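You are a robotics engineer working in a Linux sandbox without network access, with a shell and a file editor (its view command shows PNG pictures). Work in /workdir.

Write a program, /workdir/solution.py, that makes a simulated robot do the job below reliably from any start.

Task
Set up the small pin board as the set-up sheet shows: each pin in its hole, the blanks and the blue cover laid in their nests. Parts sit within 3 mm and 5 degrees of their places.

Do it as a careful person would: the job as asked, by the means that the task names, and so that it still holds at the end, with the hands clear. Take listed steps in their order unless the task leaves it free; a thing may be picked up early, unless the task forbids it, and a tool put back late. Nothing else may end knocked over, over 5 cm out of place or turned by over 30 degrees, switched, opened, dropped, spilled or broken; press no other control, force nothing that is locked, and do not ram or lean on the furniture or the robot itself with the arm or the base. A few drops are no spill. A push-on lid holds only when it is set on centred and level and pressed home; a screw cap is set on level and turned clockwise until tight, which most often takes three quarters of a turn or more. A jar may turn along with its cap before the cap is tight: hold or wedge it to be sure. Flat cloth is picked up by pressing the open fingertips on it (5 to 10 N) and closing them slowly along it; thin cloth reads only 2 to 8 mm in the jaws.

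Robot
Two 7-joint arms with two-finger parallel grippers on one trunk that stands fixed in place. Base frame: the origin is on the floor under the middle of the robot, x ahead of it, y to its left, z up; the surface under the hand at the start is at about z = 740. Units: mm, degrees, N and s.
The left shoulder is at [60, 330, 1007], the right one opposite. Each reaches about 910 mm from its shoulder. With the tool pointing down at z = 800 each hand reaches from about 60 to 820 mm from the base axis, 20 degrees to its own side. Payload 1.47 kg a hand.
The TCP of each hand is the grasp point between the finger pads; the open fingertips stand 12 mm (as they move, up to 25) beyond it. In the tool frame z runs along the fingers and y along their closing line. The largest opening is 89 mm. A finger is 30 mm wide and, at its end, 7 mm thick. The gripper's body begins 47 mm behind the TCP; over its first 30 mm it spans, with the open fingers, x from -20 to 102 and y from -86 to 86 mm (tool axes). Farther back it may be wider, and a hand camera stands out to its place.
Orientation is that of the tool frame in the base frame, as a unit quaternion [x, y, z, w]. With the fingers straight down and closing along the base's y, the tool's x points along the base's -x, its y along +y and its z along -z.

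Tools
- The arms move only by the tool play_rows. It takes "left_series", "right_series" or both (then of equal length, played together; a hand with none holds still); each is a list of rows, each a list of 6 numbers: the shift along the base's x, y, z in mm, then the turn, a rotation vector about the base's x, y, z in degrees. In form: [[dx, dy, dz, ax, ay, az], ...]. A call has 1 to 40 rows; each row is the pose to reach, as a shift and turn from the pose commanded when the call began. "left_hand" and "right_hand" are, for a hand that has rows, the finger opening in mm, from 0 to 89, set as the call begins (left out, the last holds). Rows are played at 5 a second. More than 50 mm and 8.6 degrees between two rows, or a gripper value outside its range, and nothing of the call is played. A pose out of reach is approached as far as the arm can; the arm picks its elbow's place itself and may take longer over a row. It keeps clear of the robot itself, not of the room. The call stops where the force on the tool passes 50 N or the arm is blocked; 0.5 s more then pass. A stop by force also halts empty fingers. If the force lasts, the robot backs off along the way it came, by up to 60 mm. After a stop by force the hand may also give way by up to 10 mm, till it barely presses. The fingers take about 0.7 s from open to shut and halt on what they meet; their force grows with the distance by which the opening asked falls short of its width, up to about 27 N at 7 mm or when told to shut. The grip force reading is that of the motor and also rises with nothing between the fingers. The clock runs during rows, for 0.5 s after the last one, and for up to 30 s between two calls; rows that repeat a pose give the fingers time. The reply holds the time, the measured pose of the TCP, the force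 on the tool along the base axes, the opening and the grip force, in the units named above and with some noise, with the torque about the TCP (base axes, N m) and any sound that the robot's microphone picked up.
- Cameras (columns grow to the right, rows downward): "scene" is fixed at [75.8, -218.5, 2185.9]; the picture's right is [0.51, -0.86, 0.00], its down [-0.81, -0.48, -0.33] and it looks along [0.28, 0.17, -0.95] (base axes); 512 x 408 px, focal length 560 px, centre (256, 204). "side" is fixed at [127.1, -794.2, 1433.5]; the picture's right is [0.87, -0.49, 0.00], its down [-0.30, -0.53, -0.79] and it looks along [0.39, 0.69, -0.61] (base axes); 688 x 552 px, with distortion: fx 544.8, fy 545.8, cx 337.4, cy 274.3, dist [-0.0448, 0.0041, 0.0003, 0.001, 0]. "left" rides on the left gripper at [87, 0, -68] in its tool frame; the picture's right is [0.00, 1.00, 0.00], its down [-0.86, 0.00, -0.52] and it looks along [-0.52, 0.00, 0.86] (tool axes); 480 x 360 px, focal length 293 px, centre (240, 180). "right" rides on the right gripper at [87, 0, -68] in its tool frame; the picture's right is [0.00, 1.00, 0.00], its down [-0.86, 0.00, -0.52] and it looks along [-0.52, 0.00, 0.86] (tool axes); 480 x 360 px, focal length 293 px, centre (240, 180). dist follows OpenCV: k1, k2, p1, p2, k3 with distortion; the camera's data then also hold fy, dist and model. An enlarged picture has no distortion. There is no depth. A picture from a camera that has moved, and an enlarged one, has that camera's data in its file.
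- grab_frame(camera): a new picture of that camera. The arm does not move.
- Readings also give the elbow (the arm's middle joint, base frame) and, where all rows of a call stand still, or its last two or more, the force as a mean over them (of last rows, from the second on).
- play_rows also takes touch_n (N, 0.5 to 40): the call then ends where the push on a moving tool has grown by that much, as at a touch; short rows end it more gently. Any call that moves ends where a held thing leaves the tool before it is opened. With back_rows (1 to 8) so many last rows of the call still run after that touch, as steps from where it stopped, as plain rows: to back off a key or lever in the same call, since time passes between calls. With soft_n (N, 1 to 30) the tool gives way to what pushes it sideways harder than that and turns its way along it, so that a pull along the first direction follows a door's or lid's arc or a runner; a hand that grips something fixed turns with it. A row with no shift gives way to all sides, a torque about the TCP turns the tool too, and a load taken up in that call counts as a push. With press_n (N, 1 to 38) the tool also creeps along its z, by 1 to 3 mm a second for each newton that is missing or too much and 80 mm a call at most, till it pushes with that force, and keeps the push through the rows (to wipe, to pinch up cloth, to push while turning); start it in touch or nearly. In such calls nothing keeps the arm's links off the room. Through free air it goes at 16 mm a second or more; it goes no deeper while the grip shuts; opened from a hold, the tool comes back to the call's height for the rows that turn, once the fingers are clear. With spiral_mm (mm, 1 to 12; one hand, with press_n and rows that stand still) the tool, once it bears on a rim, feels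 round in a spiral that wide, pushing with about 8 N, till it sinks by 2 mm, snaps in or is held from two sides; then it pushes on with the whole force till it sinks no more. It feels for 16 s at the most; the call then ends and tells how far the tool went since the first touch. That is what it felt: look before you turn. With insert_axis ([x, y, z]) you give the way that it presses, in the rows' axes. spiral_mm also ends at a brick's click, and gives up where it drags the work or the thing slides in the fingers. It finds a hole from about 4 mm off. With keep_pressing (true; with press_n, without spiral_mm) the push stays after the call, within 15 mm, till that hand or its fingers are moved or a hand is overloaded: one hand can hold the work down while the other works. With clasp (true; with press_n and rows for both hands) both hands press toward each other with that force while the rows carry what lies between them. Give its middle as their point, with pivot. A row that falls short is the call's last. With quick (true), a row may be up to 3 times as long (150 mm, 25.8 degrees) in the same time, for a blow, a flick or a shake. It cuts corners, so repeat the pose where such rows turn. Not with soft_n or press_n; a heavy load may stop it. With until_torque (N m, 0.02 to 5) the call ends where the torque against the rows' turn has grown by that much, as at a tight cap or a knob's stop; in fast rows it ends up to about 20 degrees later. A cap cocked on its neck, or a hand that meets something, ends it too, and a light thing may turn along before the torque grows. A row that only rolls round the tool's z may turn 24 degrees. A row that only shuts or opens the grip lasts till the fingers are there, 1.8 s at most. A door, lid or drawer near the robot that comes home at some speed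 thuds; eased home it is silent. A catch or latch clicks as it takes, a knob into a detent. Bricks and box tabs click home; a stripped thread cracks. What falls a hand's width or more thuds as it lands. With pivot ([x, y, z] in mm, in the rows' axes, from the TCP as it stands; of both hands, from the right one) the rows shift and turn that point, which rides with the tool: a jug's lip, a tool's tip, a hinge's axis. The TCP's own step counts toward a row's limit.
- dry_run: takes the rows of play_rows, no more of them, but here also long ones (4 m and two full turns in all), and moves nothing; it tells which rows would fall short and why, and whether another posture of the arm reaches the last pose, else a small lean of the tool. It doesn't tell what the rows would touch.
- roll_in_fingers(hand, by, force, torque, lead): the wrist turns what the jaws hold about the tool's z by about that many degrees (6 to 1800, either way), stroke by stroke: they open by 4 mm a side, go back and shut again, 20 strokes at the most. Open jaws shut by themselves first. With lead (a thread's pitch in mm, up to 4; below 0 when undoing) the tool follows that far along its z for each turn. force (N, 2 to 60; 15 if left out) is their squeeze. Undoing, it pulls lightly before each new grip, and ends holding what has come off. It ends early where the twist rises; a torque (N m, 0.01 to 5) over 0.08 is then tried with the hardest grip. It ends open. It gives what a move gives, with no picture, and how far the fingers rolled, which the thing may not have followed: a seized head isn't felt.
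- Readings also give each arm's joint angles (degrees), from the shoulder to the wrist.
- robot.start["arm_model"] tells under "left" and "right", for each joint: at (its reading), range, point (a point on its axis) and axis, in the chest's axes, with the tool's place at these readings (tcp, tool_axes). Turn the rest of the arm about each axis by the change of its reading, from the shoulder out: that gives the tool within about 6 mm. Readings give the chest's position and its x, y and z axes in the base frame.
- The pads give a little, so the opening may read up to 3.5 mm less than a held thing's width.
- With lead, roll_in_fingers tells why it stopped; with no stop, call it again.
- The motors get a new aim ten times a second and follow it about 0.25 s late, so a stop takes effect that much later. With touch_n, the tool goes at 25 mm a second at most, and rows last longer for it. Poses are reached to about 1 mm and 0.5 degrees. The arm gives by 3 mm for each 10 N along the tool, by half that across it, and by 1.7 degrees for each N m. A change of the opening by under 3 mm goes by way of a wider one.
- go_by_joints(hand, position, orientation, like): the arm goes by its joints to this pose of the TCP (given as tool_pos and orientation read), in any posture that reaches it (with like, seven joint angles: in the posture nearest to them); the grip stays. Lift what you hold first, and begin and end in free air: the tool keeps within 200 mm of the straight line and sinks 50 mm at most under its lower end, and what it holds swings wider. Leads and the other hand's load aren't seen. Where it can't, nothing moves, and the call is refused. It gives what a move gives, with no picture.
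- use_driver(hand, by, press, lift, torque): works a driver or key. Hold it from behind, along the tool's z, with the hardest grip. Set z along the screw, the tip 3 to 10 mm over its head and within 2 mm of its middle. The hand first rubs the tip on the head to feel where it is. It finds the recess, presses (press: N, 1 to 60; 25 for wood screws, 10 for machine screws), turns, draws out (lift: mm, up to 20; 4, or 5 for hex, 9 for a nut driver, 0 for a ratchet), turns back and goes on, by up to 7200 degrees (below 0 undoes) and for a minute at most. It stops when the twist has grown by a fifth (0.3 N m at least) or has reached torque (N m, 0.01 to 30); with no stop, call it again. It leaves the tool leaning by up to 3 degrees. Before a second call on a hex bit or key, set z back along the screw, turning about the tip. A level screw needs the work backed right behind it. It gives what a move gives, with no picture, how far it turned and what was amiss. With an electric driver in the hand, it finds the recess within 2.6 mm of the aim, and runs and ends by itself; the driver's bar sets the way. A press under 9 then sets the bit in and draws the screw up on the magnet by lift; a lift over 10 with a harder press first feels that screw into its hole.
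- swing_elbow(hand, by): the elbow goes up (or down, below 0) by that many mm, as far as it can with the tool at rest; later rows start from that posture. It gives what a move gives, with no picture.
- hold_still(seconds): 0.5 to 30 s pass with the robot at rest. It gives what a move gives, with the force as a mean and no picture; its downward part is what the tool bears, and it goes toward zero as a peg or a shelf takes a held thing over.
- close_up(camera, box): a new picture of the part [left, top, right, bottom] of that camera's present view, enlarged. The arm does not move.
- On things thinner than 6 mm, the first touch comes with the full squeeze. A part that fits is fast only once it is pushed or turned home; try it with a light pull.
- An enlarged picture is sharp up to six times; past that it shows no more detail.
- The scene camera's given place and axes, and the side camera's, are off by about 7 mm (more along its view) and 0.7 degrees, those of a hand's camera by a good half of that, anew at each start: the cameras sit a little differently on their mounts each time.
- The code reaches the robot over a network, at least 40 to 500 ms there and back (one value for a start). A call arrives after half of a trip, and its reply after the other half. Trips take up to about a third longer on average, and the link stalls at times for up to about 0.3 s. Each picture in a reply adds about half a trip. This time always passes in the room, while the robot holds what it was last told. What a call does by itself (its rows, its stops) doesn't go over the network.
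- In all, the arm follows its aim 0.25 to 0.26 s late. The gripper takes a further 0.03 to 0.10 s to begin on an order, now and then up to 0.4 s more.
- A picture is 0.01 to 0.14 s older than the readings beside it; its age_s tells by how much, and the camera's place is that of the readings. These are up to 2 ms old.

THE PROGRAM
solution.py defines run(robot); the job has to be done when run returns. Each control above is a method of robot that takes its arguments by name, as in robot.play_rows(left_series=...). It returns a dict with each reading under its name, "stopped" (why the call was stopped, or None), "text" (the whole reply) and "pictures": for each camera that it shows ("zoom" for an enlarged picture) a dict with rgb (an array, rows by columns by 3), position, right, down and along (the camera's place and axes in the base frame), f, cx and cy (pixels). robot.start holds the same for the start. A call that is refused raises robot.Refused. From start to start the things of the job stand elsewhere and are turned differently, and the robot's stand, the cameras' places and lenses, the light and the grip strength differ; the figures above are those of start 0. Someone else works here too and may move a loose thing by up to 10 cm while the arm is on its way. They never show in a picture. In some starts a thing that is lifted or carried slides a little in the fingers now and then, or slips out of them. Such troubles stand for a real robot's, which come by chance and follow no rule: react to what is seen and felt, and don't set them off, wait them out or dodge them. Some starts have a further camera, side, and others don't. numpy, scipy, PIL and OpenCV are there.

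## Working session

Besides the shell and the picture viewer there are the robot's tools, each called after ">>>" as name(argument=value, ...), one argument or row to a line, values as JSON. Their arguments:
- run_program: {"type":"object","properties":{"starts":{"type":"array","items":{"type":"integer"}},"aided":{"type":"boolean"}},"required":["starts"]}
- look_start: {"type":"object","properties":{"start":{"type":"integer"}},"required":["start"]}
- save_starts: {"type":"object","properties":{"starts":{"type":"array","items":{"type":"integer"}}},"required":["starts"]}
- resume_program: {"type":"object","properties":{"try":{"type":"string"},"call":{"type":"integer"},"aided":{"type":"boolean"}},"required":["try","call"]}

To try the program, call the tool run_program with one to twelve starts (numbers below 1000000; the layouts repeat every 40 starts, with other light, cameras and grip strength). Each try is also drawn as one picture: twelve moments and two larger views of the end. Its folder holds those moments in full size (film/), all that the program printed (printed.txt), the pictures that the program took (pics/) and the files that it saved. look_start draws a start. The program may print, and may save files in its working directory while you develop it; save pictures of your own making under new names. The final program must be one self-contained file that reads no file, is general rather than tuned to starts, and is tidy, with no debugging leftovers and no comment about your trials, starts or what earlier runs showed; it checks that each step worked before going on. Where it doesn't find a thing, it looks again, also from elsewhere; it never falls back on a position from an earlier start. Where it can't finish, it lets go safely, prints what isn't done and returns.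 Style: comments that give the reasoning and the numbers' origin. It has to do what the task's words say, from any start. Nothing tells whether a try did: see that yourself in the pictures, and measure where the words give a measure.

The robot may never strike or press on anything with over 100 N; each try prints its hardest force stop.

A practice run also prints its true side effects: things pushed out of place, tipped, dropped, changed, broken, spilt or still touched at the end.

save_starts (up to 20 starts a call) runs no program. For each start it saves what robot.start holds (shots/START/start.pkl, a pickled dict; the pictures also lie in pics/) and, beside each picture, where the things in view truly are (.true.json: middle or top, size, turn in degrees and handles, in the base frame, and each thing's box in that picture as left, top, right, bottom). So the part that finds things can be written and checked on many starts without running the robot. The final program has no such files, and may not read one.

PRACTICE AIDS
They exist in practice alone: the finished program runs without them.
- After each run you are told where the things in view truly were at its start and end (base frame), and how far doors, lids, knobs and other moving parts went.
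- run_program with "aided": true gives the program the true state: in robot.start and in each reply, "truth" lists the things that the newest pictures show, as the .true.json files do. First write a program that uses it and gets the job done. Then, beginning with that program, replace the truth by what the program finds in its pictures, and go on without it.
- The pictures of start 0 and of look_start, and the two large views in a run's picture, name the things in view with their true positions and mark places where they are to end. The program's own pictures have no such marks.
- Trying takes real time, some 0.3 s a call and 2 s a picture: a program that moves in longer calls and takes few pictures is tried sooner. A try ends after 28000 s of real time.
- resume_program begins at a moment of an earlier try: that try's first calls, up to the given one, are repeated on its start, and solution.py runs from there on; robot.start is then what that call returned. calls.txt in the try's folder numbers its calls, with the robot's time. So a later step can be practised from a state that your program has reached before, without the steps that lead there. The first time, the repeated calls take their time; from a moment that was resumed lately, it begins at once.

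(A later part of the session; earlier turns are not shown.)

```bash
cd /workdir && cat src/70*.py; cat src/10*.py | head -90
```

```text
# ---------------------------------------------------------------------------
# Planning: how to take a thing so that it can also be set down
# ---------------------------------------------------------------------------

@dataclass(eq=False)
class Place:
    """Where a thing is to go."""
    name: str
    shape: object
    pose: Pose
    entry: float = BOARD_Z                   # below this height it is between pins or in a hole
    leeway: np.ndarray = (0.0, 0.0, 0.0)     # it comes down this far off the pins


def pin_place(board, hole):
    return Place(f"pin in {hole}", PIN, Pose.flat(*board.out(HOLES[hole])[:2], SEAT_Z - PIN.tip))


PIN_HOLES = "A6 B7 D7  G6 H7 J7  A2 B3 D3  G2 J2".split()


def places_on(board):
    """All that the set-up sheet asks for, in the order of the step card."""
    pin_tops = SEAT_Z + PIN_LENGTH

    def nest(shape, end_pin, side_pin, layer=0):
        # The part lies with its left end against one pin and its far side against two.
        middle = (HOLES[end_pin][0] + PIN_RADIUS + shape.length / 2,
                  HOLES[side_pin][1] - PIN_RADIUS - shape.width / 2, shape.height * (layer + 1))
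        return Place(f"{'second ' * layer}{shape.name}", shape, board @ Pose.flat(*middle),
                     pin_tops, board.R @ [2.2, -3.5, 0.0])

    over_pins = board @ Pose.flat(*(HOLES["G2"] + HOLES["J2"]) / 2 + UP * PIERCED.height)
    return [*(pin_place(board, hole) for hole in PIN_HOLES),
            nest(STRIP, "A6", "B7"), nest(STRIP, "A6", "B7", layer=1),
            nest(NOTCHED, "G6", "H7"), nest(NOTCHED, "G6", "H7", layer=1),
            Place(PIERCED.name, PIERCED, over_pins, pin_tops),
            nest(COVER, "A2", "B3")]


def lies_flush(thing, others):
    """Whether this is a blank with no room under its edges."""
    edges = thing.pose.out([[0, y * thing.shape.width / 2, -9] for y in (1.2, -1.2)])
    return thing.shape not in (PIN, COVER) and clearance(edges, others) < 0


def lies_under(thing, other):
    """Whether a part has another lying across it. Of the two, the lower one shows less well."""
    return (thing.shape in PARTS and other.shape in PARTS and thing.merit < min(other.merit, UNCOVERED)
            and np.mean(other.distance(thing.hull) < 2.5) > 0.1)


def pinch(point, axes, depth, width):
    """The tool pose whose pads close on point, with their lowest corner depth below it."""
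    sine, cosine = -axes[2, 0], -axes[2, 2]
    # A tilted pad dips in with one corner; point is to be in the middle of what it covers.
    x = np.sign(sine) * max(PAD_HALF_WIDTH - max(depth, 2) / 2 / max(abs(sine), 1e-6), 0)
    z = tip_reach(width) - (depth - (PAD_HALF_WIDTH - abs(x)) * abs(sine)) / cosine
    return Pose(point - axes @ [x, 0, z], axes)


def grasps(thing, others):
    """The tool poses that take a thing, as (cost, key, pose). Grasps with one key hold it alike."""
    shape, pose = thing.shape, thing.pose
    if shape is not PIN:
        # On a rib a blank can be gripped 7 mm deep. On a flat surface only the pads' corners get down
        # to it, as the fingertips stand out beyond the pads; and corners hold it only near its middle.
        if lies_flush(thing, others):
            depth, leans, offsets = -0.5, (15, -15, 30, -30), (0, 5, -5)
        else:
            depth, leans, offsets = 7.0, (0, 15, -15, 30, -30), (0, 25, -25, 42, -42)
        for spin, lean, x in product((0, 180), leans, offsets):
            middle = pose.out([x, 0, -shape.height / 2])
            yield (abs(lean) / 12 + abs(x) / 10, (spin, lean, x),
                   pinch(middle, pose.R @ pointing_down(spin, lean), depth, shape.width))
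        return
    for spin, lean in product(range(0, 360, 15 if pose.tilt < 8 else 180), range(-105, 106, 15)):
        axes = pose.R @ pointing_down(spin, lean)
        if axes[2, 2] > -0.48:          # over 61 degrees from straight down
            continue
        if pose.tilt < 70 and abs(lean) <= 45:      # by the head, with the pads over its top 25 mm
            yield (lean / 22) ** 2, (lean,), Pose(pose.out(UP * (PIN.top - 15)) - 15 * axes[:, 2], axes)
        if pose.tilt > 45:                          # across the body, 1.5 mm clear of what it lies on
            for z in (15, 21, 5, -7):
                yield abs(z - 15) / 15, (lean, z), pinch(pose.out(UP * z), axes, PIN_RADIUS - 1.5, PIN.width)


def crowding(points, things):
    """0 with 12 mm to spare, up to 4 for each thing that is nearer, infinite under 1 mm."""
    middle = points.mean(axis=0)
    radius = np.linalg.norm(points - middle, axis=1).max() + 12
    gaps = np.array([thing.distance(points).min() for thing in things if thing.distance(middle) < radius])
    if (gaps < 1).any() or points[:, 2].min() < TABLE_Z + 1:
        return np.inf
    return 4 * np.sum(ramp(gaps, 12, 0) ** 2)


def openings(shape):
    """Finger openings to go down with, as (cost, opening): less room needs a better aim."""
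    return [(cost, shape.width + 2 * room) for cost, room in ((0, 9), (0.6, 5.5), (2, 3))]


def has_room(thing, others):
    """Whether the hand can take a thing without coming very near another."""
    hand = hand_points(thing.shape.width + 11)
    return any(crowding(pick.out(hand), others) < 4 for _, _, pick in grasps(thing, others))


def letting_go(shape):
    return shape.width + 10


def touch_down(tool, place):
    """The tool's pose when letting go. Fingers that reach below a blank stop 1.5 mm short of what
    it is to lie on: resting on another blank, they would drag that along as they open."""
    pad = tool.out(corners(finger_boxes(place.shape.width)[0]))
    floor = max(place.pose.out(place.shape.hull)[:, 2].min(), BOARD_Z)
    return tool.shifted(UP * max(floor + 1.5 - pad[:, 2].min(), 0))


# Costs add up strain, crowding and slant. Standing up a pin that lies in the open costs about 6.
EASY = 10.0


@dataclass(eq=False)
class Transfer:
    cost: float
    arm: Arm
    opening: float
    pick: Pose
    put: Pose
    place: Place
    goal: Pose      # the place's pose, or one that looks the same


def transfers(thing, places, arms, others, limit=np.inf):
    """The ways to bring a thing to one of the places at a cost under the limit, best first."""
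    shape = thing.shape
    spins = [Pose.flat(0, 0, 0, spin) for spin in range(0, 360, 15 if shape is PIN else shape.symmetry)]
    # At its place, the hand does come down on the board, and beside the first blank of a stack.
    beside = [other for other in others if shape is PIN or other.shape is not BOARD]

    def best(options, further_cost, most):
        """The cheapest of (cost, ...) options; the slow further cost is worked out only where it matters."""
        choice = (most,)
        for cost, *option in sorted(options, key=lambda option: option[0]):
            if cost >= choice[0]:
                break
            choice = min(choice, (cost + further_cost(*option), *option), key=lambda option: option[0])
        return choice

    def turning(a, b):
        return np.linalg.norm(turn_of(a.R @ b.R.T)) / 400

    def room_to_pick(pick, opening):
        return crowding(pick.out(hand_points(opening)), others)

    def room_to_put(put, place, goal):
        if abs(put.R[2, 1]) > 0.2 or put.axis[2] > -0.48:
            return np.inf
        return crowding(put.out(hand_points(letting_go(shape))), beside)

    alike = {}
    for cost, key, pick in grasps(thing, others):
        alike.setdefault(key, []).append((cost, pick))
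    ways = []
    for arm, picks in product(arms, alike.values()):
        pick_cost, *taking = best([(cost + arm.strain(pick) + turning(arm.pose, pick) + narrow, pick, opening)
                                   for cost, pick in picks for narrow, opening in openings(shape)],
                                  room_to_pick, limit)
        if not taking:
            continue
        pick, opening = taking
        puts = []
        for place, spin in product(places, spins):
            goal = place.pose @ spin
            put = touch_down(goal @ thing.pose.inverse() @ pick, place)
            puts.append((arm.strain(put) + turning(pick, put) + 3 * (1 + put.axis[2]), put, place, goal))
        put_cost, *putting = best(puts, room_to_put, limit - pick_cost)
        if putting:
            ways.append(Transfer(pick_cost + put_cost, arm, opening, pick, *putting))
    return sorted(ways, key=lambda way: way.cost)


def roomy_holes(board, arms, others):
    """The board's spare holes, those first that both arms reach and that have room round them."""
    loose = [other for other in others if other.shape not in (BOARD, BLOCK)]

    def awkwardness(hole):
        spot = board.out(HOLES[hole] + UP * 5)
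        strains = [arm.strain(Pose(spot + UP * 45, pointing_down(bearing(spot - arm.shoulder)))) for arm in arms]
        return np.minimum(strains, 6).sum() + 20 * ramp(min(other.distance(spot) for other in loose), 80, 0) ** 2

    return sorted((hole for hole in HOLES if hole not in PIN_HOLES), key=awkwardness)


def detours(pin, board, arms, others):
    """Groups of places from which a pin can go on to its hole, if one grasp cannot get it there.

    A spare hole passes it to the other arm. A lying pin that the hand cannot take at a slant,
    as it must to stand it up, is first laid on the open board.
    """
    holes = roomy_holes(board, arms, others)
    spares = [pin_place(board, hole) for hole in holes[:6:2]]
    yield spares
    if pin.pose.tilt > 8:
        for hole, yaw in product(holes[:6:2], (90, 270, 180, 0)):
            laid = Thing(PIN, pin_pose(board.out(HOLES[hole] * 0.84 + UP * PIN_RADIUS), heading(yaw)))
            if transfers(laid, spares[:1], arms, others, EASY - 2):
                yield [Place("pin laid on the board", PIN, laid.pose)]


def overlaps(thing, shift, others):
    """How deep a sliding thing runs into each of the others, at seven points of its way."""
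    # Raised by half a blank's thickness, the hull is clear of the ground and meets other blanks.
    hull = thing.hull + UP
    return np.array([[max(-other.distance(hull + part).min(), 0) for other in others]
                     for part in np.linspace(0, shift, 7)])


def strokes(thing, drafts, arms, others):
    """Strokes of the shut fingers on top of a thing, as (arm, tool pose at the first touch, shift), best first.

    drafts are (cost, point to touch, shift, bearing of the fingers' width).
    """
    ways = []
    for (cost, point, shift, yaw), arm, spin in product(drafts, arms, (0, 180)):
        touch = Pose(point + UP * tip_reach(0), pointing_down(yaw + spin))
        cost += arm.strain(touch) + 3 * sum(unit(shift) @ way > 0.9 for way in thing.stuck)
        if cost == np.inf:
            continue
        # Pressed where it overhangs the board, a part would tip.
        ground = np.r_[point[:2], min(thing.hull[:, 2].min(), BOARD_Z) - 9] + np.linspace(0, shift, 7)
        if thing.pose.tilt > 0.1 or all(clearance(spot[None], others) < -8 for spot in ground):
            ways.append((cost + crowding(touch.out(hand_points(0)) + 2 * UP, others) / 4, arm, touch, shift))
    return [way[1:] for way in sorted(ways, key=lambda way: way[0]) if way[0] < np.inf]


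def shoves(thing, arms, others):
    """Strokes that bring a thing into the open, where it lies too near another to be gripped."""
    shape, pose = thing.shape, thing.pose
    lengthwise = pose.R @ shape.long_axis
    top = pose.p + UP * (PIN_RADIUS if shape is PIN else 0)
    freed = thing if shape is PIN else Thing(shape, Pose.flat(*pose.p, pose.yaw))
    _, _, grasp = min(grasps(freed, others), key=lambda grasp: grasp[0] + 100 * grasp[2].axis[2])
    hand = grasp.out(hand_points(shape.width + 7))
    slack = 2.0 if pose.tilt > 0.1 else 0.7         # how well the pose is known

    def hemmed_in(shift):
        gaps = [other.distance(thing.hull + shift) for other in others if other.shape is not BOARD]
        return ramp(np.min(gaps, axis=0), 40, 0).mean()

    drafts = []
    for angle, distance in product(range(0, 360, 90 if shape is PIN else 45), (6, 10, 15, 22, 32, 45, 65, 90)):
        way = heading(bearing(lengthwise) + angle)
        depths = overlaps(thing, way * distance, others)
        if max((depths - depths[0]).max(), depths[-1].max()) > slack:
            continue
        cost = crowding(hand + way * distance, others) + distance / 8
        if cost == np.inf and shape is not PIN and hemmed_in(way * distance) < hemmed_in(0) - 0.03:
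            cost = 40 + 100 * hemmed_in(way * distance)     # as a last resort, win room for a further stroke
        if shape is PIN and angle % 180:
            # A pin rolls half as far as the fingers go, and only as long as it stays under their tips.
            drafts += [(cost - lead / 3, top - way * lead, 2 * way * min(distance, lead + 13), bearing(way))
                       for lead in (12, 6, 0, -3, -6, -9)]
        else:       # drawn by its front end, a part keeps its course best
            drafts += [(cost, top + lead * (way @ lengthwise) * lengthwise, way * distance, bearing(way))
                       for lead in ((0,) if shape is PIN or angle % 180 else (35, 0))]
    return strokes(thing, drafts, arms, others)


def sweeps(part, place, arm, others):
    """Two strokes along the board that push a part home from close by, with any blank beneath it:
    one on its side and one on its end, as (tool pose at the first touch, shift). Empty if they won't do.

    They go 1 mm too far, which the arm gives way by, so that the pins turn the part square.
    """
    shape, offset = part.shape, (place.pose.p - part.pose.p) * [1, 1, 0]
    depths = overlaps(Thing(shape, Pose(part.pose.p, place.pose.R)), offset + 0.4 * place.leeway, others)
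    askew = max(abs(wrap(part.pose.yaw - place.pose.yaw, shape.symmetry)), 2 * part.pose.tilt)
    if np.linalg.norm(offset) > 45 or askew > 12 or (depths - depths[0]).max() > 1.2 or part.moves > 4:
        return []
    ways = []
    for way, size in ((place.pose.R[:, 1], shape.width), (-place.pose.R[:, 0], shape.length)):
        edge = np.r_[place.pose.p[:2], BOARD_Z] - way * size / 2
        run_up = max(np.max((edge - part.hull) @ way) + 5, 20)      # a blank out by up to 15 mm may not be made out
        draft = 0, edge - way * (run_up + TIP_THICKNESS), way * (run_up + 1), bearing(way) + 90
        ways += strokes(part, [draft], [arm], others)[:1]
    return [way[1:] for way in ways] if len(ways) == 2 else []


"""Set up the small pin board as its set-up sheet shows.

The board's grid of holes serves as the ruler: it calibrates both hand cameras.
Every part is then found by matching its known outline to the edges in several
pictures, is looked at again just before it is gripped, is measured in the
fingers before it is set down, and is checked where it lies.

Units are mm, degrees and N, in the robot's base frame unless said otherwise.
"""
from contextlib import suppress
from dataclasses import dataclass
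from functools import cached_property, lru_cache, partial
from itertools import combinations, islice, product

import cv2
import numpy as np
from scipy.ndimage import maximum_filter
from scipy.optimize import least_squares
from scipy.spatial.transform import Rotation

# ---------------------------------------------------------------------------
# The job
# ---------------------------------------------------------------------------

# Heights and sizes of the bench and its parts, measured on them.
TABLE_Z, BOARD_Z = 740.0, 760.0                  # the pin block and the blanks' ribs are as high as the board
PITCH, COLUMNS, ROWS = 32.0, "ABCDEFGHIJK", 7
PIN_LENGTH, PIN_RADIUS = 63.0, 8.0
SPIGOT_LENGTH, SPIGOT_RADIUS = 14.0, 5.0         # the narrow end, which goes in the hole
SEAT_Z = BOARD_Z - SPIGOT_LENGTH                 # the tip of a pin that is home
SAFE_Z = 828.0                                   # 19 mm over the seated pins, the tallest things
PAD_HALF_WIDTH, TIP_THICKNESS = 15.3, 7.0

UP = np.array([0.0, 0.0, 1.0])


class Failed(Exception):
    """A step did not work out: why, and which things are not as they seemed."""

    def __init__(self, why, *mistaken):
        super().__init__(why)
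        self.mistaken = mistaken


# ---------------------------------------------------------------------------
# Geometry
# ---------------------------------------------------------------------------

def unit(v):
    return v / np.maximum(np.linalg.norm(v, axis=-1, keepdims=True), 1e-9)


def wrap(angle, period=360.0):
    return (angle + period / 2) % period - period / 2


def bearing(v):
    return float(np.degrees(np.arctan2(v[1], v[0])))


def heading(angle):
    return np.array([np.cos(np.radians(angle)), np.sin(np.radians(angle)), 0.0])


def turn(rotvec):
    return Rotation.from_rotvec(rotvec, degrees=True).as_matrix()


def turn_of(matrix):
    return Rotation.from_matrix(matrix).as_rotvec(degrees=True)


def swing(a, b):
    """Rotation vector of the shortest turn from direction a to direction b."""
    normal = np.cross(a, b)
    return unit(normal) * np.degrees(np.arctan2(np.linalg.norm(normal), a @ b))


@dataclass(frozen=True, eq=False)
class Pose:
    """A frame: its origin p and its axes, the columns of R."""
    p: np.ndarray
    R: np.ndarray

    @staticmethod
    def flat(x, y, z, yaw=0.0):
        return Pose(np.array([x, y, z], float), turn(UP * yaw))

    def __matmul__(self, other):
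        return Pose(self.out(other.p), self.R @ other.R)
```

```bash
cd /workdir && for s in 302 322 325; do echo "=== $s"; grep -E "SQUARE|TRUE|PRINT|FAIL|inspect.*blank|STOCK" runs/041_start$s/log.txt | cut -c1-200; done; sed -n '/^605 SQUARE/,/^707 SQUARE/p' runs/041_start312/log.txt | cut -c1-220; cat tmp/stress3.py
```

```text
=== 302
102 STOCK v 2 23 17 4 real 239
258  inspect v 33 notched blank [ 615.8 -359.3  762. ] tilt 0 yaw -96 m 0.93 moved [ 0.3 -0.4  0. ] err [-0.2 -0.3  1. ] tilt 0/0
290  inspect v 36 notched blank [ 588.1 -141.8  762. ] tilt 0 yaw -91 m 0.91 moved [-0.9  0.4  0. ] err [0.1 0.2 1. ] tilt 0/0
307 TRUE disturbed [(array([ 200., -132.,   -3.]), -96.0), (array([ 4., -7., -3.]), -90.0)]
312  inspect v 37 notched blank [ 456.7 -341.7  762. ] tilt 0 yaw -96 m 0.93 moved [ 0.2 -0.1  0. ] err [-0.3  0.3  1. ] tilt 0/0
346  inspect v 40 notched blank [ 589.1 -142.2  764. ] tilt 0 yaw -91 m 0.55 moved [0.2 0.  0. ] err [ 0.1 -0.2  1. ] tilt 0/0
358 STOCK v 41 44 17 9 real 517
358 SQUARE notched blank [ 589.1 -142.2  764. ] tilt 0 yaw -91 m 0.53 right [array([21., -0.,  0.]), array([ 0., 21., -0.])]
429  inspect v 45 notched blank [ 585.3 -141.3  764. ] tilt 0 yaw -91 m 0.77 moved [-3.7  0.9  0. ] err [0.3 0.7 1. ] tilt 0/0
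429 TRUE squared [(array([-0., -4., -1.]), -91.0), (array([ 1., -5., -3.]), -90.0)]
429 SQUARE notched blank [ 585.3 -141.3  764. ] tilt 0 yaw -91 m 0.77 right [array([21., -0.,  0.]), array([ 0., 21., -0.])]
469  inspect v 46 notched blank [ 588.5 -141.8  764. ] tilt 0 yaw -91 m 0.76 moved [-0.5  0.4  0. ] err [-0.5  0.2  1. ] tilt 0/0
469 TRUE squared [(array([-0.,  0., -1.]), -90.0), (array([ 1., -2., -3.]), -90.0)]
479 STOCK v 47 50 17 9 real 655
516 PRINT The board is set up.
=== 322
117 STOCK v 2 23 17 4 real 217
313  inspect v 33 notched blank [ 590.  -415.9  762. ] tilt 0 yaw -76 m 0.97 moved [-0.  -0.4  0. ] err [0.  0.1 1. ] tilt 0/0
349  inspect v 36 notched blank [ 588.6 -242.7  762. ] tilt 0 yaw -91 m 0.91 moved [-0.6 -0.7  0. ] err [-0.4  0.3  1. ] tilt 0/0
372 TRUE disturbed [(array([ 212., -154.,   -3.]), -76.0), (array([ 3., -4., -3.]), -91.0)]
378  inspect v 37 notched blank [ 434.5 -453.7  762. ] tilt 0 yaw -77 m 0.96 moved [-0.3 -0.6  0. ] err [-0.5  0.3  1. ] tilt 0/0
418  inspect v 40 notched blank [ 589.1 -242.9  764. ] tilt 0 yaw -90 m 0.78 moved [-0.1 -0.9  0. ] err [0.1 0.1 1. ] tilt 0/0
430 STOCK v 41 44 17 9 real 558
430 SQUARE notched blank [ 589.1 -242.9  764. ] tilt 0 yaw -90 m 0.64 right [array([21.,  0.,  0.]), array([-0., 21., -0.])]
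503  inspect v 45 notched blank [ 586.6 -242.9  764. ] tilt 0 yaw -91 m 0.91 moved [-2.5 -0.9  0. ] err [-0.4  1.1  1. ] tilt 0/0
503 TRUE squared [(array([ 2., -2., -1.]), -91.0), (array([ 2., -3., -3.]), -91.0)]
503 SQUARE notched blank [ 586.6 -242.9  764. ] tilt 0 yaw -91 m 0.91 right [array([21.,  0.,  0.]), array([-0., 21., -0.])]
556  inspect v 46 notched blank [ 586.5 -242.3  764. ] tilt 0 yaw -91 m 0.91 moved [-2.6 -0.3  0. ] err [-0.5 -0.3  1. ] tilt 0/0
556 TRUE squared [(array([-0., -2., -1.]), -91.0), (array([ 1., -3., -3.]), -91.0)]
556 SQUARE notched blank [ 586.5 -242.3  764. ] tilt 0 yaw -91 m 0.91 right [array([21.,  0.,  0.]), array([-0., 21., -0.])]
606  inspect v 47 notched blank [ 588.7 -242.3  764. ] tilt 0 yaw -91 m 0.91 moved [-0.4 -0.3  0. ] err [-0.3 -0.3  1. ] tilt 0/0
629 TRUE disturbed [(array([  5., -13.,  -1.]), -91.0), (array([ 1., -1., -3.]), -91.0)]
629 TRUE squared [(array([  5., -13.,  -1.]), -91.0), (array([ 1., -1., -3.]), -91.0)]
640 STOCK v 48 51 17 9 real 761
640 SQUARE notched blank [ 576.3 -246.8  763.5] tilt 0 yaw -91 m 0.51 right [array([21.,  0.,  0.]), array([-0., 21., -0.])]
715  inspect v 52 notched blank [ 588.4 -243.3  764. ] tilt 0 yaw -90 m 0.87 moved [-0.8 -1.3  0. ] err [ 0.4 -0.3  1. ] tilt 0/0
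742 TRUE disturbed [(array([  5., -22.,  -1.]), -90.0), (array([ 1., -1., -3.]), -91.0)]
742 TRUE squared [(array([  5., -22.,  -1.]), -90.0), (array([ 1., -1., -3.]), -91.0)]
752 STOCK v 53 56 17 9 real 881
752 SQUARE notched blank [ 566.5 -246.9  763. ] tilt 1 yaw -90 m 0.61 right [array([28.8,  0. ,  0. ]), array([-0., 21., -0.])]
842  inspect v 57 notched blank [ 589.  -242.3  764. ] tilt 0 yaw -91 m 0.93 moved [-0.2 -0.3  0. ] err [-0.  -0.3  1. ] tilt 0/0
842 TRUE squared [(array([-0., -0., -1.]), -91.0), (array([ 1., -0., -3.]), -91.0)]
855 STOCK v 58 61 17 9 real 999
893 PRINT The board is set up.
=== 325
95 STOCK v 2 23 17 4 real 198
258  inspect v 33 strip blank [ 495.6 -424.2  762. ] tilt 0 yaw 82 m 0.97 moved [0.2 0.1 0. ] err [-0.4  0.8  1. ] tilt 0/0
292  inspect v 36 strip blank [539.   41.6 762. ] tilt 0 yaw -90 m 0.96 moved [-0.2 -0.3  0. ] err [-0.  -0.4  1. ] tilt 0/0
308 TRUE disturbed [(array([ 444., -202.,   -3.]), -98.0), (array([ 3., -6., -3.]), -90.0)]
314  inspect v 37 strip blank [ 337.1 -401.3  762. ] tilt 0 yaw 82 m 0.97 moved [-0.4  0.1  0. ] err [0.1 0.7 1. ] tilt 0/0
349  inspect v 40 strip blank [538.5  41.5 764. ] tilt 0 yaw -90 m 0.66 moved [-0.7 -0.4  0. ] err [-0.5 -0.5  1. ] tilt 0/0
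360 STOCK v 41 44 17 9 real 476
360 SQUARE strip blank [538.5  41.5 764. ] tilt 0 yaw -90 m 0.63 right [array([21., -0.,  0.]), array([ 0., 21., -0.])]
420  inspect v 45 strip blank [538.8  42.2 764. ] tilt 0 yaw -90 m 0.64 moved [-0.3  0.4  0. ] err [-0.2  0.2  1. ] tilt 0/0
429 STOCK v 46 49 17 9 real 545
429 TRUE squared [(array([-0., -0., -1.]), -90.0), (array([ 1., -6., -3.]), -91.0)]
429 SQUARE strip blank [538.8  42.2 764. ] tilt 0 yaw -90 m 0.66 right [array([21., -0.,  0.]), array([ 0., 21., -0.])]
483  inspect v 50 strip blank [538.8  42.  764. ] tilt 0 yaw -91 m 0.92 moved [-0.3  0.2  0. ] err [-0.2  0.   1. ] tilt 0/0
498 TRUE disturbed [(array([  3., -12.,  -1.]), -90.0), (array([-0., -1., -3.]), -91.0)]
498 TRUE squared [(array([  3., -12.,  -1.]), -90.0), (array([-0., -1., -3.]), -91.0)]
505 STOCK v 51 54 17 9 real 625
505 SQUARE strip blank [538.8  42.  764. ] tilt 0 yaw -91 m 0.57 right [array([21., -0.,  0.]), array([ 0., 21., -0.])]
567  inspect v 55 strip blank [538.8  41.9 764. ] tilt 0 yaw -90 m 0.95 moved [-0.3  0.1  0. ] err [-0.2 -0.1  1. ] tilt 0/0
587 TRUE disturbed [(array([  8., -29.,  -1.]), -90.0), (array([-0., -0., -3.]), -90.0)]
587 TRUE squared [(array([  8., -29.,  -1.]), -90.0), (array([-0., -0., -3.]), -90.0)]
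594 STOCK v 56 59 17 9 real 698
594 SQUARE strip blank [509.5  34.2 763.9] tilt 4 yaw 90 m 0.68 right [array([35.6, -0. ,  0. ]), array([ 0., 21., -0.])]
636  inspect v 60 strip blank [539.  41. 764.] tilt 0 yaw -91 m 0.94 moved [-0.2 -0.8  0. ] err [0. 0. 1.] tilt 0/0
636 TRUE squared [(array([ 1., -0., -1.]), -91.0), (array([-0., -0., -3.]), -90.0)]
646 STOCK v 61 64 17 9 real 757
670 PRINT The board is set up.
605 SQUARE notched blank [ 477.5 -197.4  763.3] tilt 1 yaw -91 m 0.55 right [array([21., -0.,  0.]), array([ 0., 21., -0.])]
634    . r 17 {'right_hand': 0.0} [ 438.5 -191.6  845.1] op 0.1 F [-0.1 -0.7 -0.5] J [ 32.  -1. -11. 140.  -1.  41. -69.] el 1298 
635    . r 2 {'touch_n': 6} [ 437.3 -192.1  837.3] op 0.1 F [-0.7 -0.8 -0.8] J [ 32.  -1. -12. 142.   0.  39. -70.] el 1300 
636    . r 3 {'touch_n': 6} [ 437.8 -192.6  815.1] op 0.1 F [ 0.3  0.5 -0.2] J [ 31.   3. -11. 142.   0.  35. -70.] el 1298 
638    . r 3 {'touch_n': 6} [ 438.4 -191.8  792.4] op 0.1 F [-0.1  0.5 -0.1] J [ 31.   6. -11. 143.   3.  31. -72.] el 1293 
639    . r 2 {} [ 438.5 -191.8  792.7] op 0.1 F [ 0.2  0.2 -0.5] J [ 31.   6. -11. 143.   3.  31. -72.] el 1291 
640    . r 2 {} [ 437.5 -191.7  792.8] op 0.1 F [-0.2  0.1 -0.1] J [ 31.   6. -11. 143.   2.  31. -71.] el 1291 
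641    . r 2 {} [ 437.7 -192.5  792.7] op 0.1 F [-0.1  0.1 -0.3] J [ 31.   6. -11. 143.   2.  31. -71.] el 1291 
642    . r 2 {} [ 438.3 -192.   792.7] op 0.1 F [-1.1 -0.3  0.3] J [ 31.   6. -11. 143.   3.  31. -72.] el 1291 
645    . r 8 {'press_n': 5} [ 438.7 -192.   784.4] op 0.1 F [-1.8 -0.4  5.8] J [ 31.   8. -11. 143.   3.  30. -72.] el 1293 
647    . r 7 {'press_n': 5, 'touch_n': 12} [ 457.9 -192.5  784.2] op 0.1 F [-4.2  0.   6.6] J [ 30.  10. -10. 139.   4.  31. -74.] el 1288 
648    . r 2 {} [ 454.8 -192.2  784.5] op 0.1 F [ 1.9 -0.9  2.1] J [ 30.  10. -10. 140.   4.  30. -74.] el 1288 
649    . r 5 {} [ 453.7 -192.4  843.9] op 0.1 F [-0.4  0.4 -0.1] J [ 30.   1. -11. 138.   0.  41. -71.] el 1301 
654    . r 17 {'right_hand': 0.0} [ 489.3 -270.8  844. ] op 0.1 F [-0.6  0.1 -0.3] J [ 24.   4. -17. 135.   2.  42.   6.] el 1297 
654    . r 1 {'touch_n': 6} [ 488.3 -270.7  836.6] op 0.1 F [-0.3  0.1 -0.8] J [ 24.   5. -16. 135.   2.  40.   6.] el 1294 
656    . r 3 {'touch_n': 6} [ 489.5 -272.   814.8] op 0.1 F [ 0.4 -0.1  0.2] J [ 24.   8. -16. 136.   4.  37.   5.] el 1291 
658    . r 3 {'touch_n': 6} [ 488.9 -271.2  792.8] op 0.1 F [ 0.4 -0.5 -0.9] J [ 24.  11. -16. 136.   5.  33.   4.] el 1284 
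660    . r 8 {'press_n': 5} [ 488.5 -271.3  784.3] op 0.1 F [-1.2  1.2  6.1] J [ 24.  12. -15. 136.   5.  32.   4.] el 1282 
661    . r 7 {'press_n': 5, 'touch_n': 12} [ 488.7 -268.4  784.4] op 0.1 F [-0.7 -0.6  1.3] J [ 24.  12. -15. 136.   5.  32.   4.] el 1284 stopped in row 3 (right hand): the force on the tool changed by as much as was as
662    . r 2 {} [ 488.7 -273.2  785.9] op 0.1 F [ 1.1 -0.5  0. ] J [ 23.  12. -15. 136.   5.  32.   4.] el 1283 
664    . r 5 {} [ 488.2 -273.1  844.5] op 0.1 F [-0.1  0.4 -0.1] J [ 24.   4. -16. 135.   1.  42.   7.] el 1297 
668    . r 17 {} [ 489.1 -192.7  848.6] op 0.1 F [ 0.5  0.4 -0.4] J [ 24.   6.  -6. 131.   1.  43. -73.] el 1294 
670    . r 3 {'right_hand': 80.0} [ 489.5 -192.5  848.7] op 79.5 F [-0.6  0.5  0.3] J [ 24.   6.  -6. 131.   1.  43. -73.] el 1292 
670  inspect v 69 notched blank [ 488.4 -196.7  764. ] tilt 0 yaw -90 m 0.89 moved [-0.6 -4.6  0. ] err [0.4 0.3 1. ] tilt 0/0
670 TRUE squared [(array([ 5., -1., -1.]), -89.0), (array([-0., -1., -3.]), -91.0)]
670 SQUARE notched blank [ 488.4 -196.7  764. ] tilt 0 yaw -90 m 0.89 right [array([21., -0.,  0.]), array([ 0., 21., -0.])]
672    . r 3 {'right_hand': 0.0} [ 438.7 -192.3  844.5] op 0.0 F [ 0.7 -0.4  0.2] J [ 25.  -2.  -5. 141.  -0.  40. -70.] el 1301 
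673    . r 1 {'touch_n': 6} [ 438.5 -192.3  836.5] op 0.0 F [-0.4  0.5  0.6] J [ 25.  -0.  -5. 141.   0.  39. -70.] el 1302 
674    . r 3 {'touch_n': 6} [ 437.6 -192.1  815.6] op 0.0 F [ 0.3 -0.5  0. ] J [ 25.   2.  -5. 142.   0.  35. -71.] el 1297 
676    . r 3 {'touch_n': 6} [ 437.4 -192.2  792. ] op 0.0 F [-0.3  0.5 -0.6] J [ 24.   6.  -4. 143.   1.  31. -71.] el 1294 
677    . r 2 {} [ 438.2 -191.8  792.9] op 0.0 F [-0.9  0.   0. ] J [ 25.   6.  -4. 142.   0.  32. -70.] el 1293 
679    . r 8 {'press_n': 5} [ 438.3 -191.8  784.3] op 0.0 F [-1.6 -1.7  6.1] J [ 24.   8.  -4. 143.   1.  30. -70.] el 1289 
681    . r 7 {'press_n': 5, 'touch_n': 12} [ 458.6 -191.6  784.4] op 0.0 F [-1.6  1.3  3. ] J [ 24.  10.  -4. 139.   1.  31. -72.] el 1284 
682    . r 2 {} [ 454.6 -192.5  784.2] op 0.0 F [ 1.9 -0.5  1.4] J [ 24.  10.  -4. 140.   1.  30. -72.] el 1291 
684    . r 5 {} [ 453.2 -192.9  844.2] op 0.0 F [ 0.1 -0.4 -0.2] J [ 24.   1.  -4. 138.  -0.  41. -71.] el 1301 
688    . r 17 {'right_hand': 0.0} [ 489.5 -270.3  844.9] op 0.0 F [-0.1  1.4  0.5] J [ 18.   4. -11. 134.   1.  42.   7.] el 1296 
689    . r 2 {'touch_n': 6} [ 488.8 -271.3  836.3] op 0.0 F [ 0.1  0.9 -0.6] J [ 18.   5. -11. 135.   2.  40.   7.] el 1296 
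691    . r 3 {'touch_n': 6} [ 488.9 -271.4  815.3] op 0.0 F [ 0.4 -0.2  0. ] J [ 18.   8. -10. 136.   2.  37.   6.] el 1286 
692    . r 3 {'touch_n': 6} [ 489.1 -271.   792.6] op 0.0 F [ 0.3  0.5 -0.2] J [ 18.  11. -10. 137.   4.  32.   6.] el 1284 
694    . r 2 {} [ 488.7 -270.8  792.4] op 0.0 F [ 0.3  0.1 -0.8] J [ 18.  11. -10. 136.   3.  33.   6.] el 1287 
694    . r 2 {} [ 488.7 -270.9  792.4] op 0.0 F [ 0.4 -0.8 -0.1] J [ 18.  11. -10. 136.   4.  33.   5.] el 1288 
697    . r 8 {'press_n': 5} [ 489.3 -270.8  784.3] op 0.0 F [-2.  -0.8  4.6] J [ 18.  12. -10. 136.   4.  32.   5.] el 1287 
698    . r 7 {'press_n': 5, 'touch_n': 12} [ 489.4 -264.9  784.4] op 0.0 F [0.3 1.3 1.2] J [ 18.  12.  -9. 136.   4.  32.   6.] el 1280 stopped in row 4 (right hand): the force on the tool changed by as much as was asked
699    . r 2 {} [ 489.9 -270.3  785.3] op 0.0 F [0.3 0.8 0.4] J [ 18.  12. -10. 136.   4.  32.   5.] el 1281 
701    . r 5 {} [ 489.4 -270.4  844.2] op 0.0 F [ 0.7 -0.2  0.3] J [ 18.   4. -10. 134.   1.  42.   7.] el 1294 
705    . r 17 {} [ 488.9 -191.9  849.5] op 0.0 F [0.2 0.6 0.3] J [ 18.   6.  -0. 131.   0.  43. -72.] el 1291 
707    . r 3 {'right_hand': 80.0} [ 489.  -192.   849.7] op 80.2 F [-0.1  1.  -0.2] J [ 18.   6.  -0. 131.   0.  43. -72.] el 1293 
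707  inspect v 70 notched blank [ 489.1 -197.1  764. ] tilt 0 yaw -90 m 0.89 moved [ 0.1 -4.9  0. ] err [ 0.1 -0.1  1. ] tilt 0/0
707 TRUE squared [(array([ 5.,  0., -1.]), -89.0), (array([-0.,  0., -3.]), -91.0)]
707 SQUARE notched blank [ 489.1 -197.1  764. ] tilt 0 yaw -90 m 0.89 right [array([21., -0.,  0.]), array([ 0., 21., -0.])]

# practice only: one nest; the lower blank is set down out of place, later the upper is dragged off twice
_po=places_on; ST={}
def places_on(board):
    P=_po(board); return P[3:6]+P[13:15] if ST['n'] else P[0:3]+P[11:13]
def _say(j,tag):
    p=j.places[-1]; log(tag,[(p.pose.into(t['centre']).round(),t.get('turn',t.get('yaw'))) for t in j.robot.grab_frame(camera=j.at_work[0].name if j.at_work else 'scene')['truth'] if p.shape.name in t['name']])
_wrap(Job,'square_up',lambda r,x,s,*a:_say(s,'TRUE squared'),lambda s,t,p,a,w:log('SQUARE',_t(t),a.name,[sh for _,sh in w]))
_v=Job.verify
def _verify(self,arm,thing,place,viewpoint):
    _v(self,arm,thing,place,viewpoint); rng=ST['rng']
    if thing.shape is not PIN and (len(ST['done'])==0 or place is self.places[-1] and len(ST['done'])<3 and not self.sort_out()[0] and thing.merit>.8):
        d=[6,rng.uniform(7,13),rng.uniform(18,30)][len(ST['done'])]; ST['done'].append(1); thing.moves=1
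        (_,touch,shift),*_=strokes(thing,[(0,thing.pose.p,self.board.R@[rng.uniform(1,7),-d,0],place.pose.yaw+90)],[arm],self.besides(thing))
        self.work_with(arm); self.stroke(arm,touch,shift); self.travel(arm,arm.pose.shifted(UP*90)); _say(self,'TRUE disturbed')
Job.verify=_verify; Job.MOST_SETBACKS=1; Job.MOST_STEPS=14
_run=run
def run(robot):
    ST['rng']=np.random.default_rng(int(abs(robot.start['left_tool_pos'][0])*10)); ST['n']=ST['rng'].random()<.5; ST['done']=[]; _run(robot)
```

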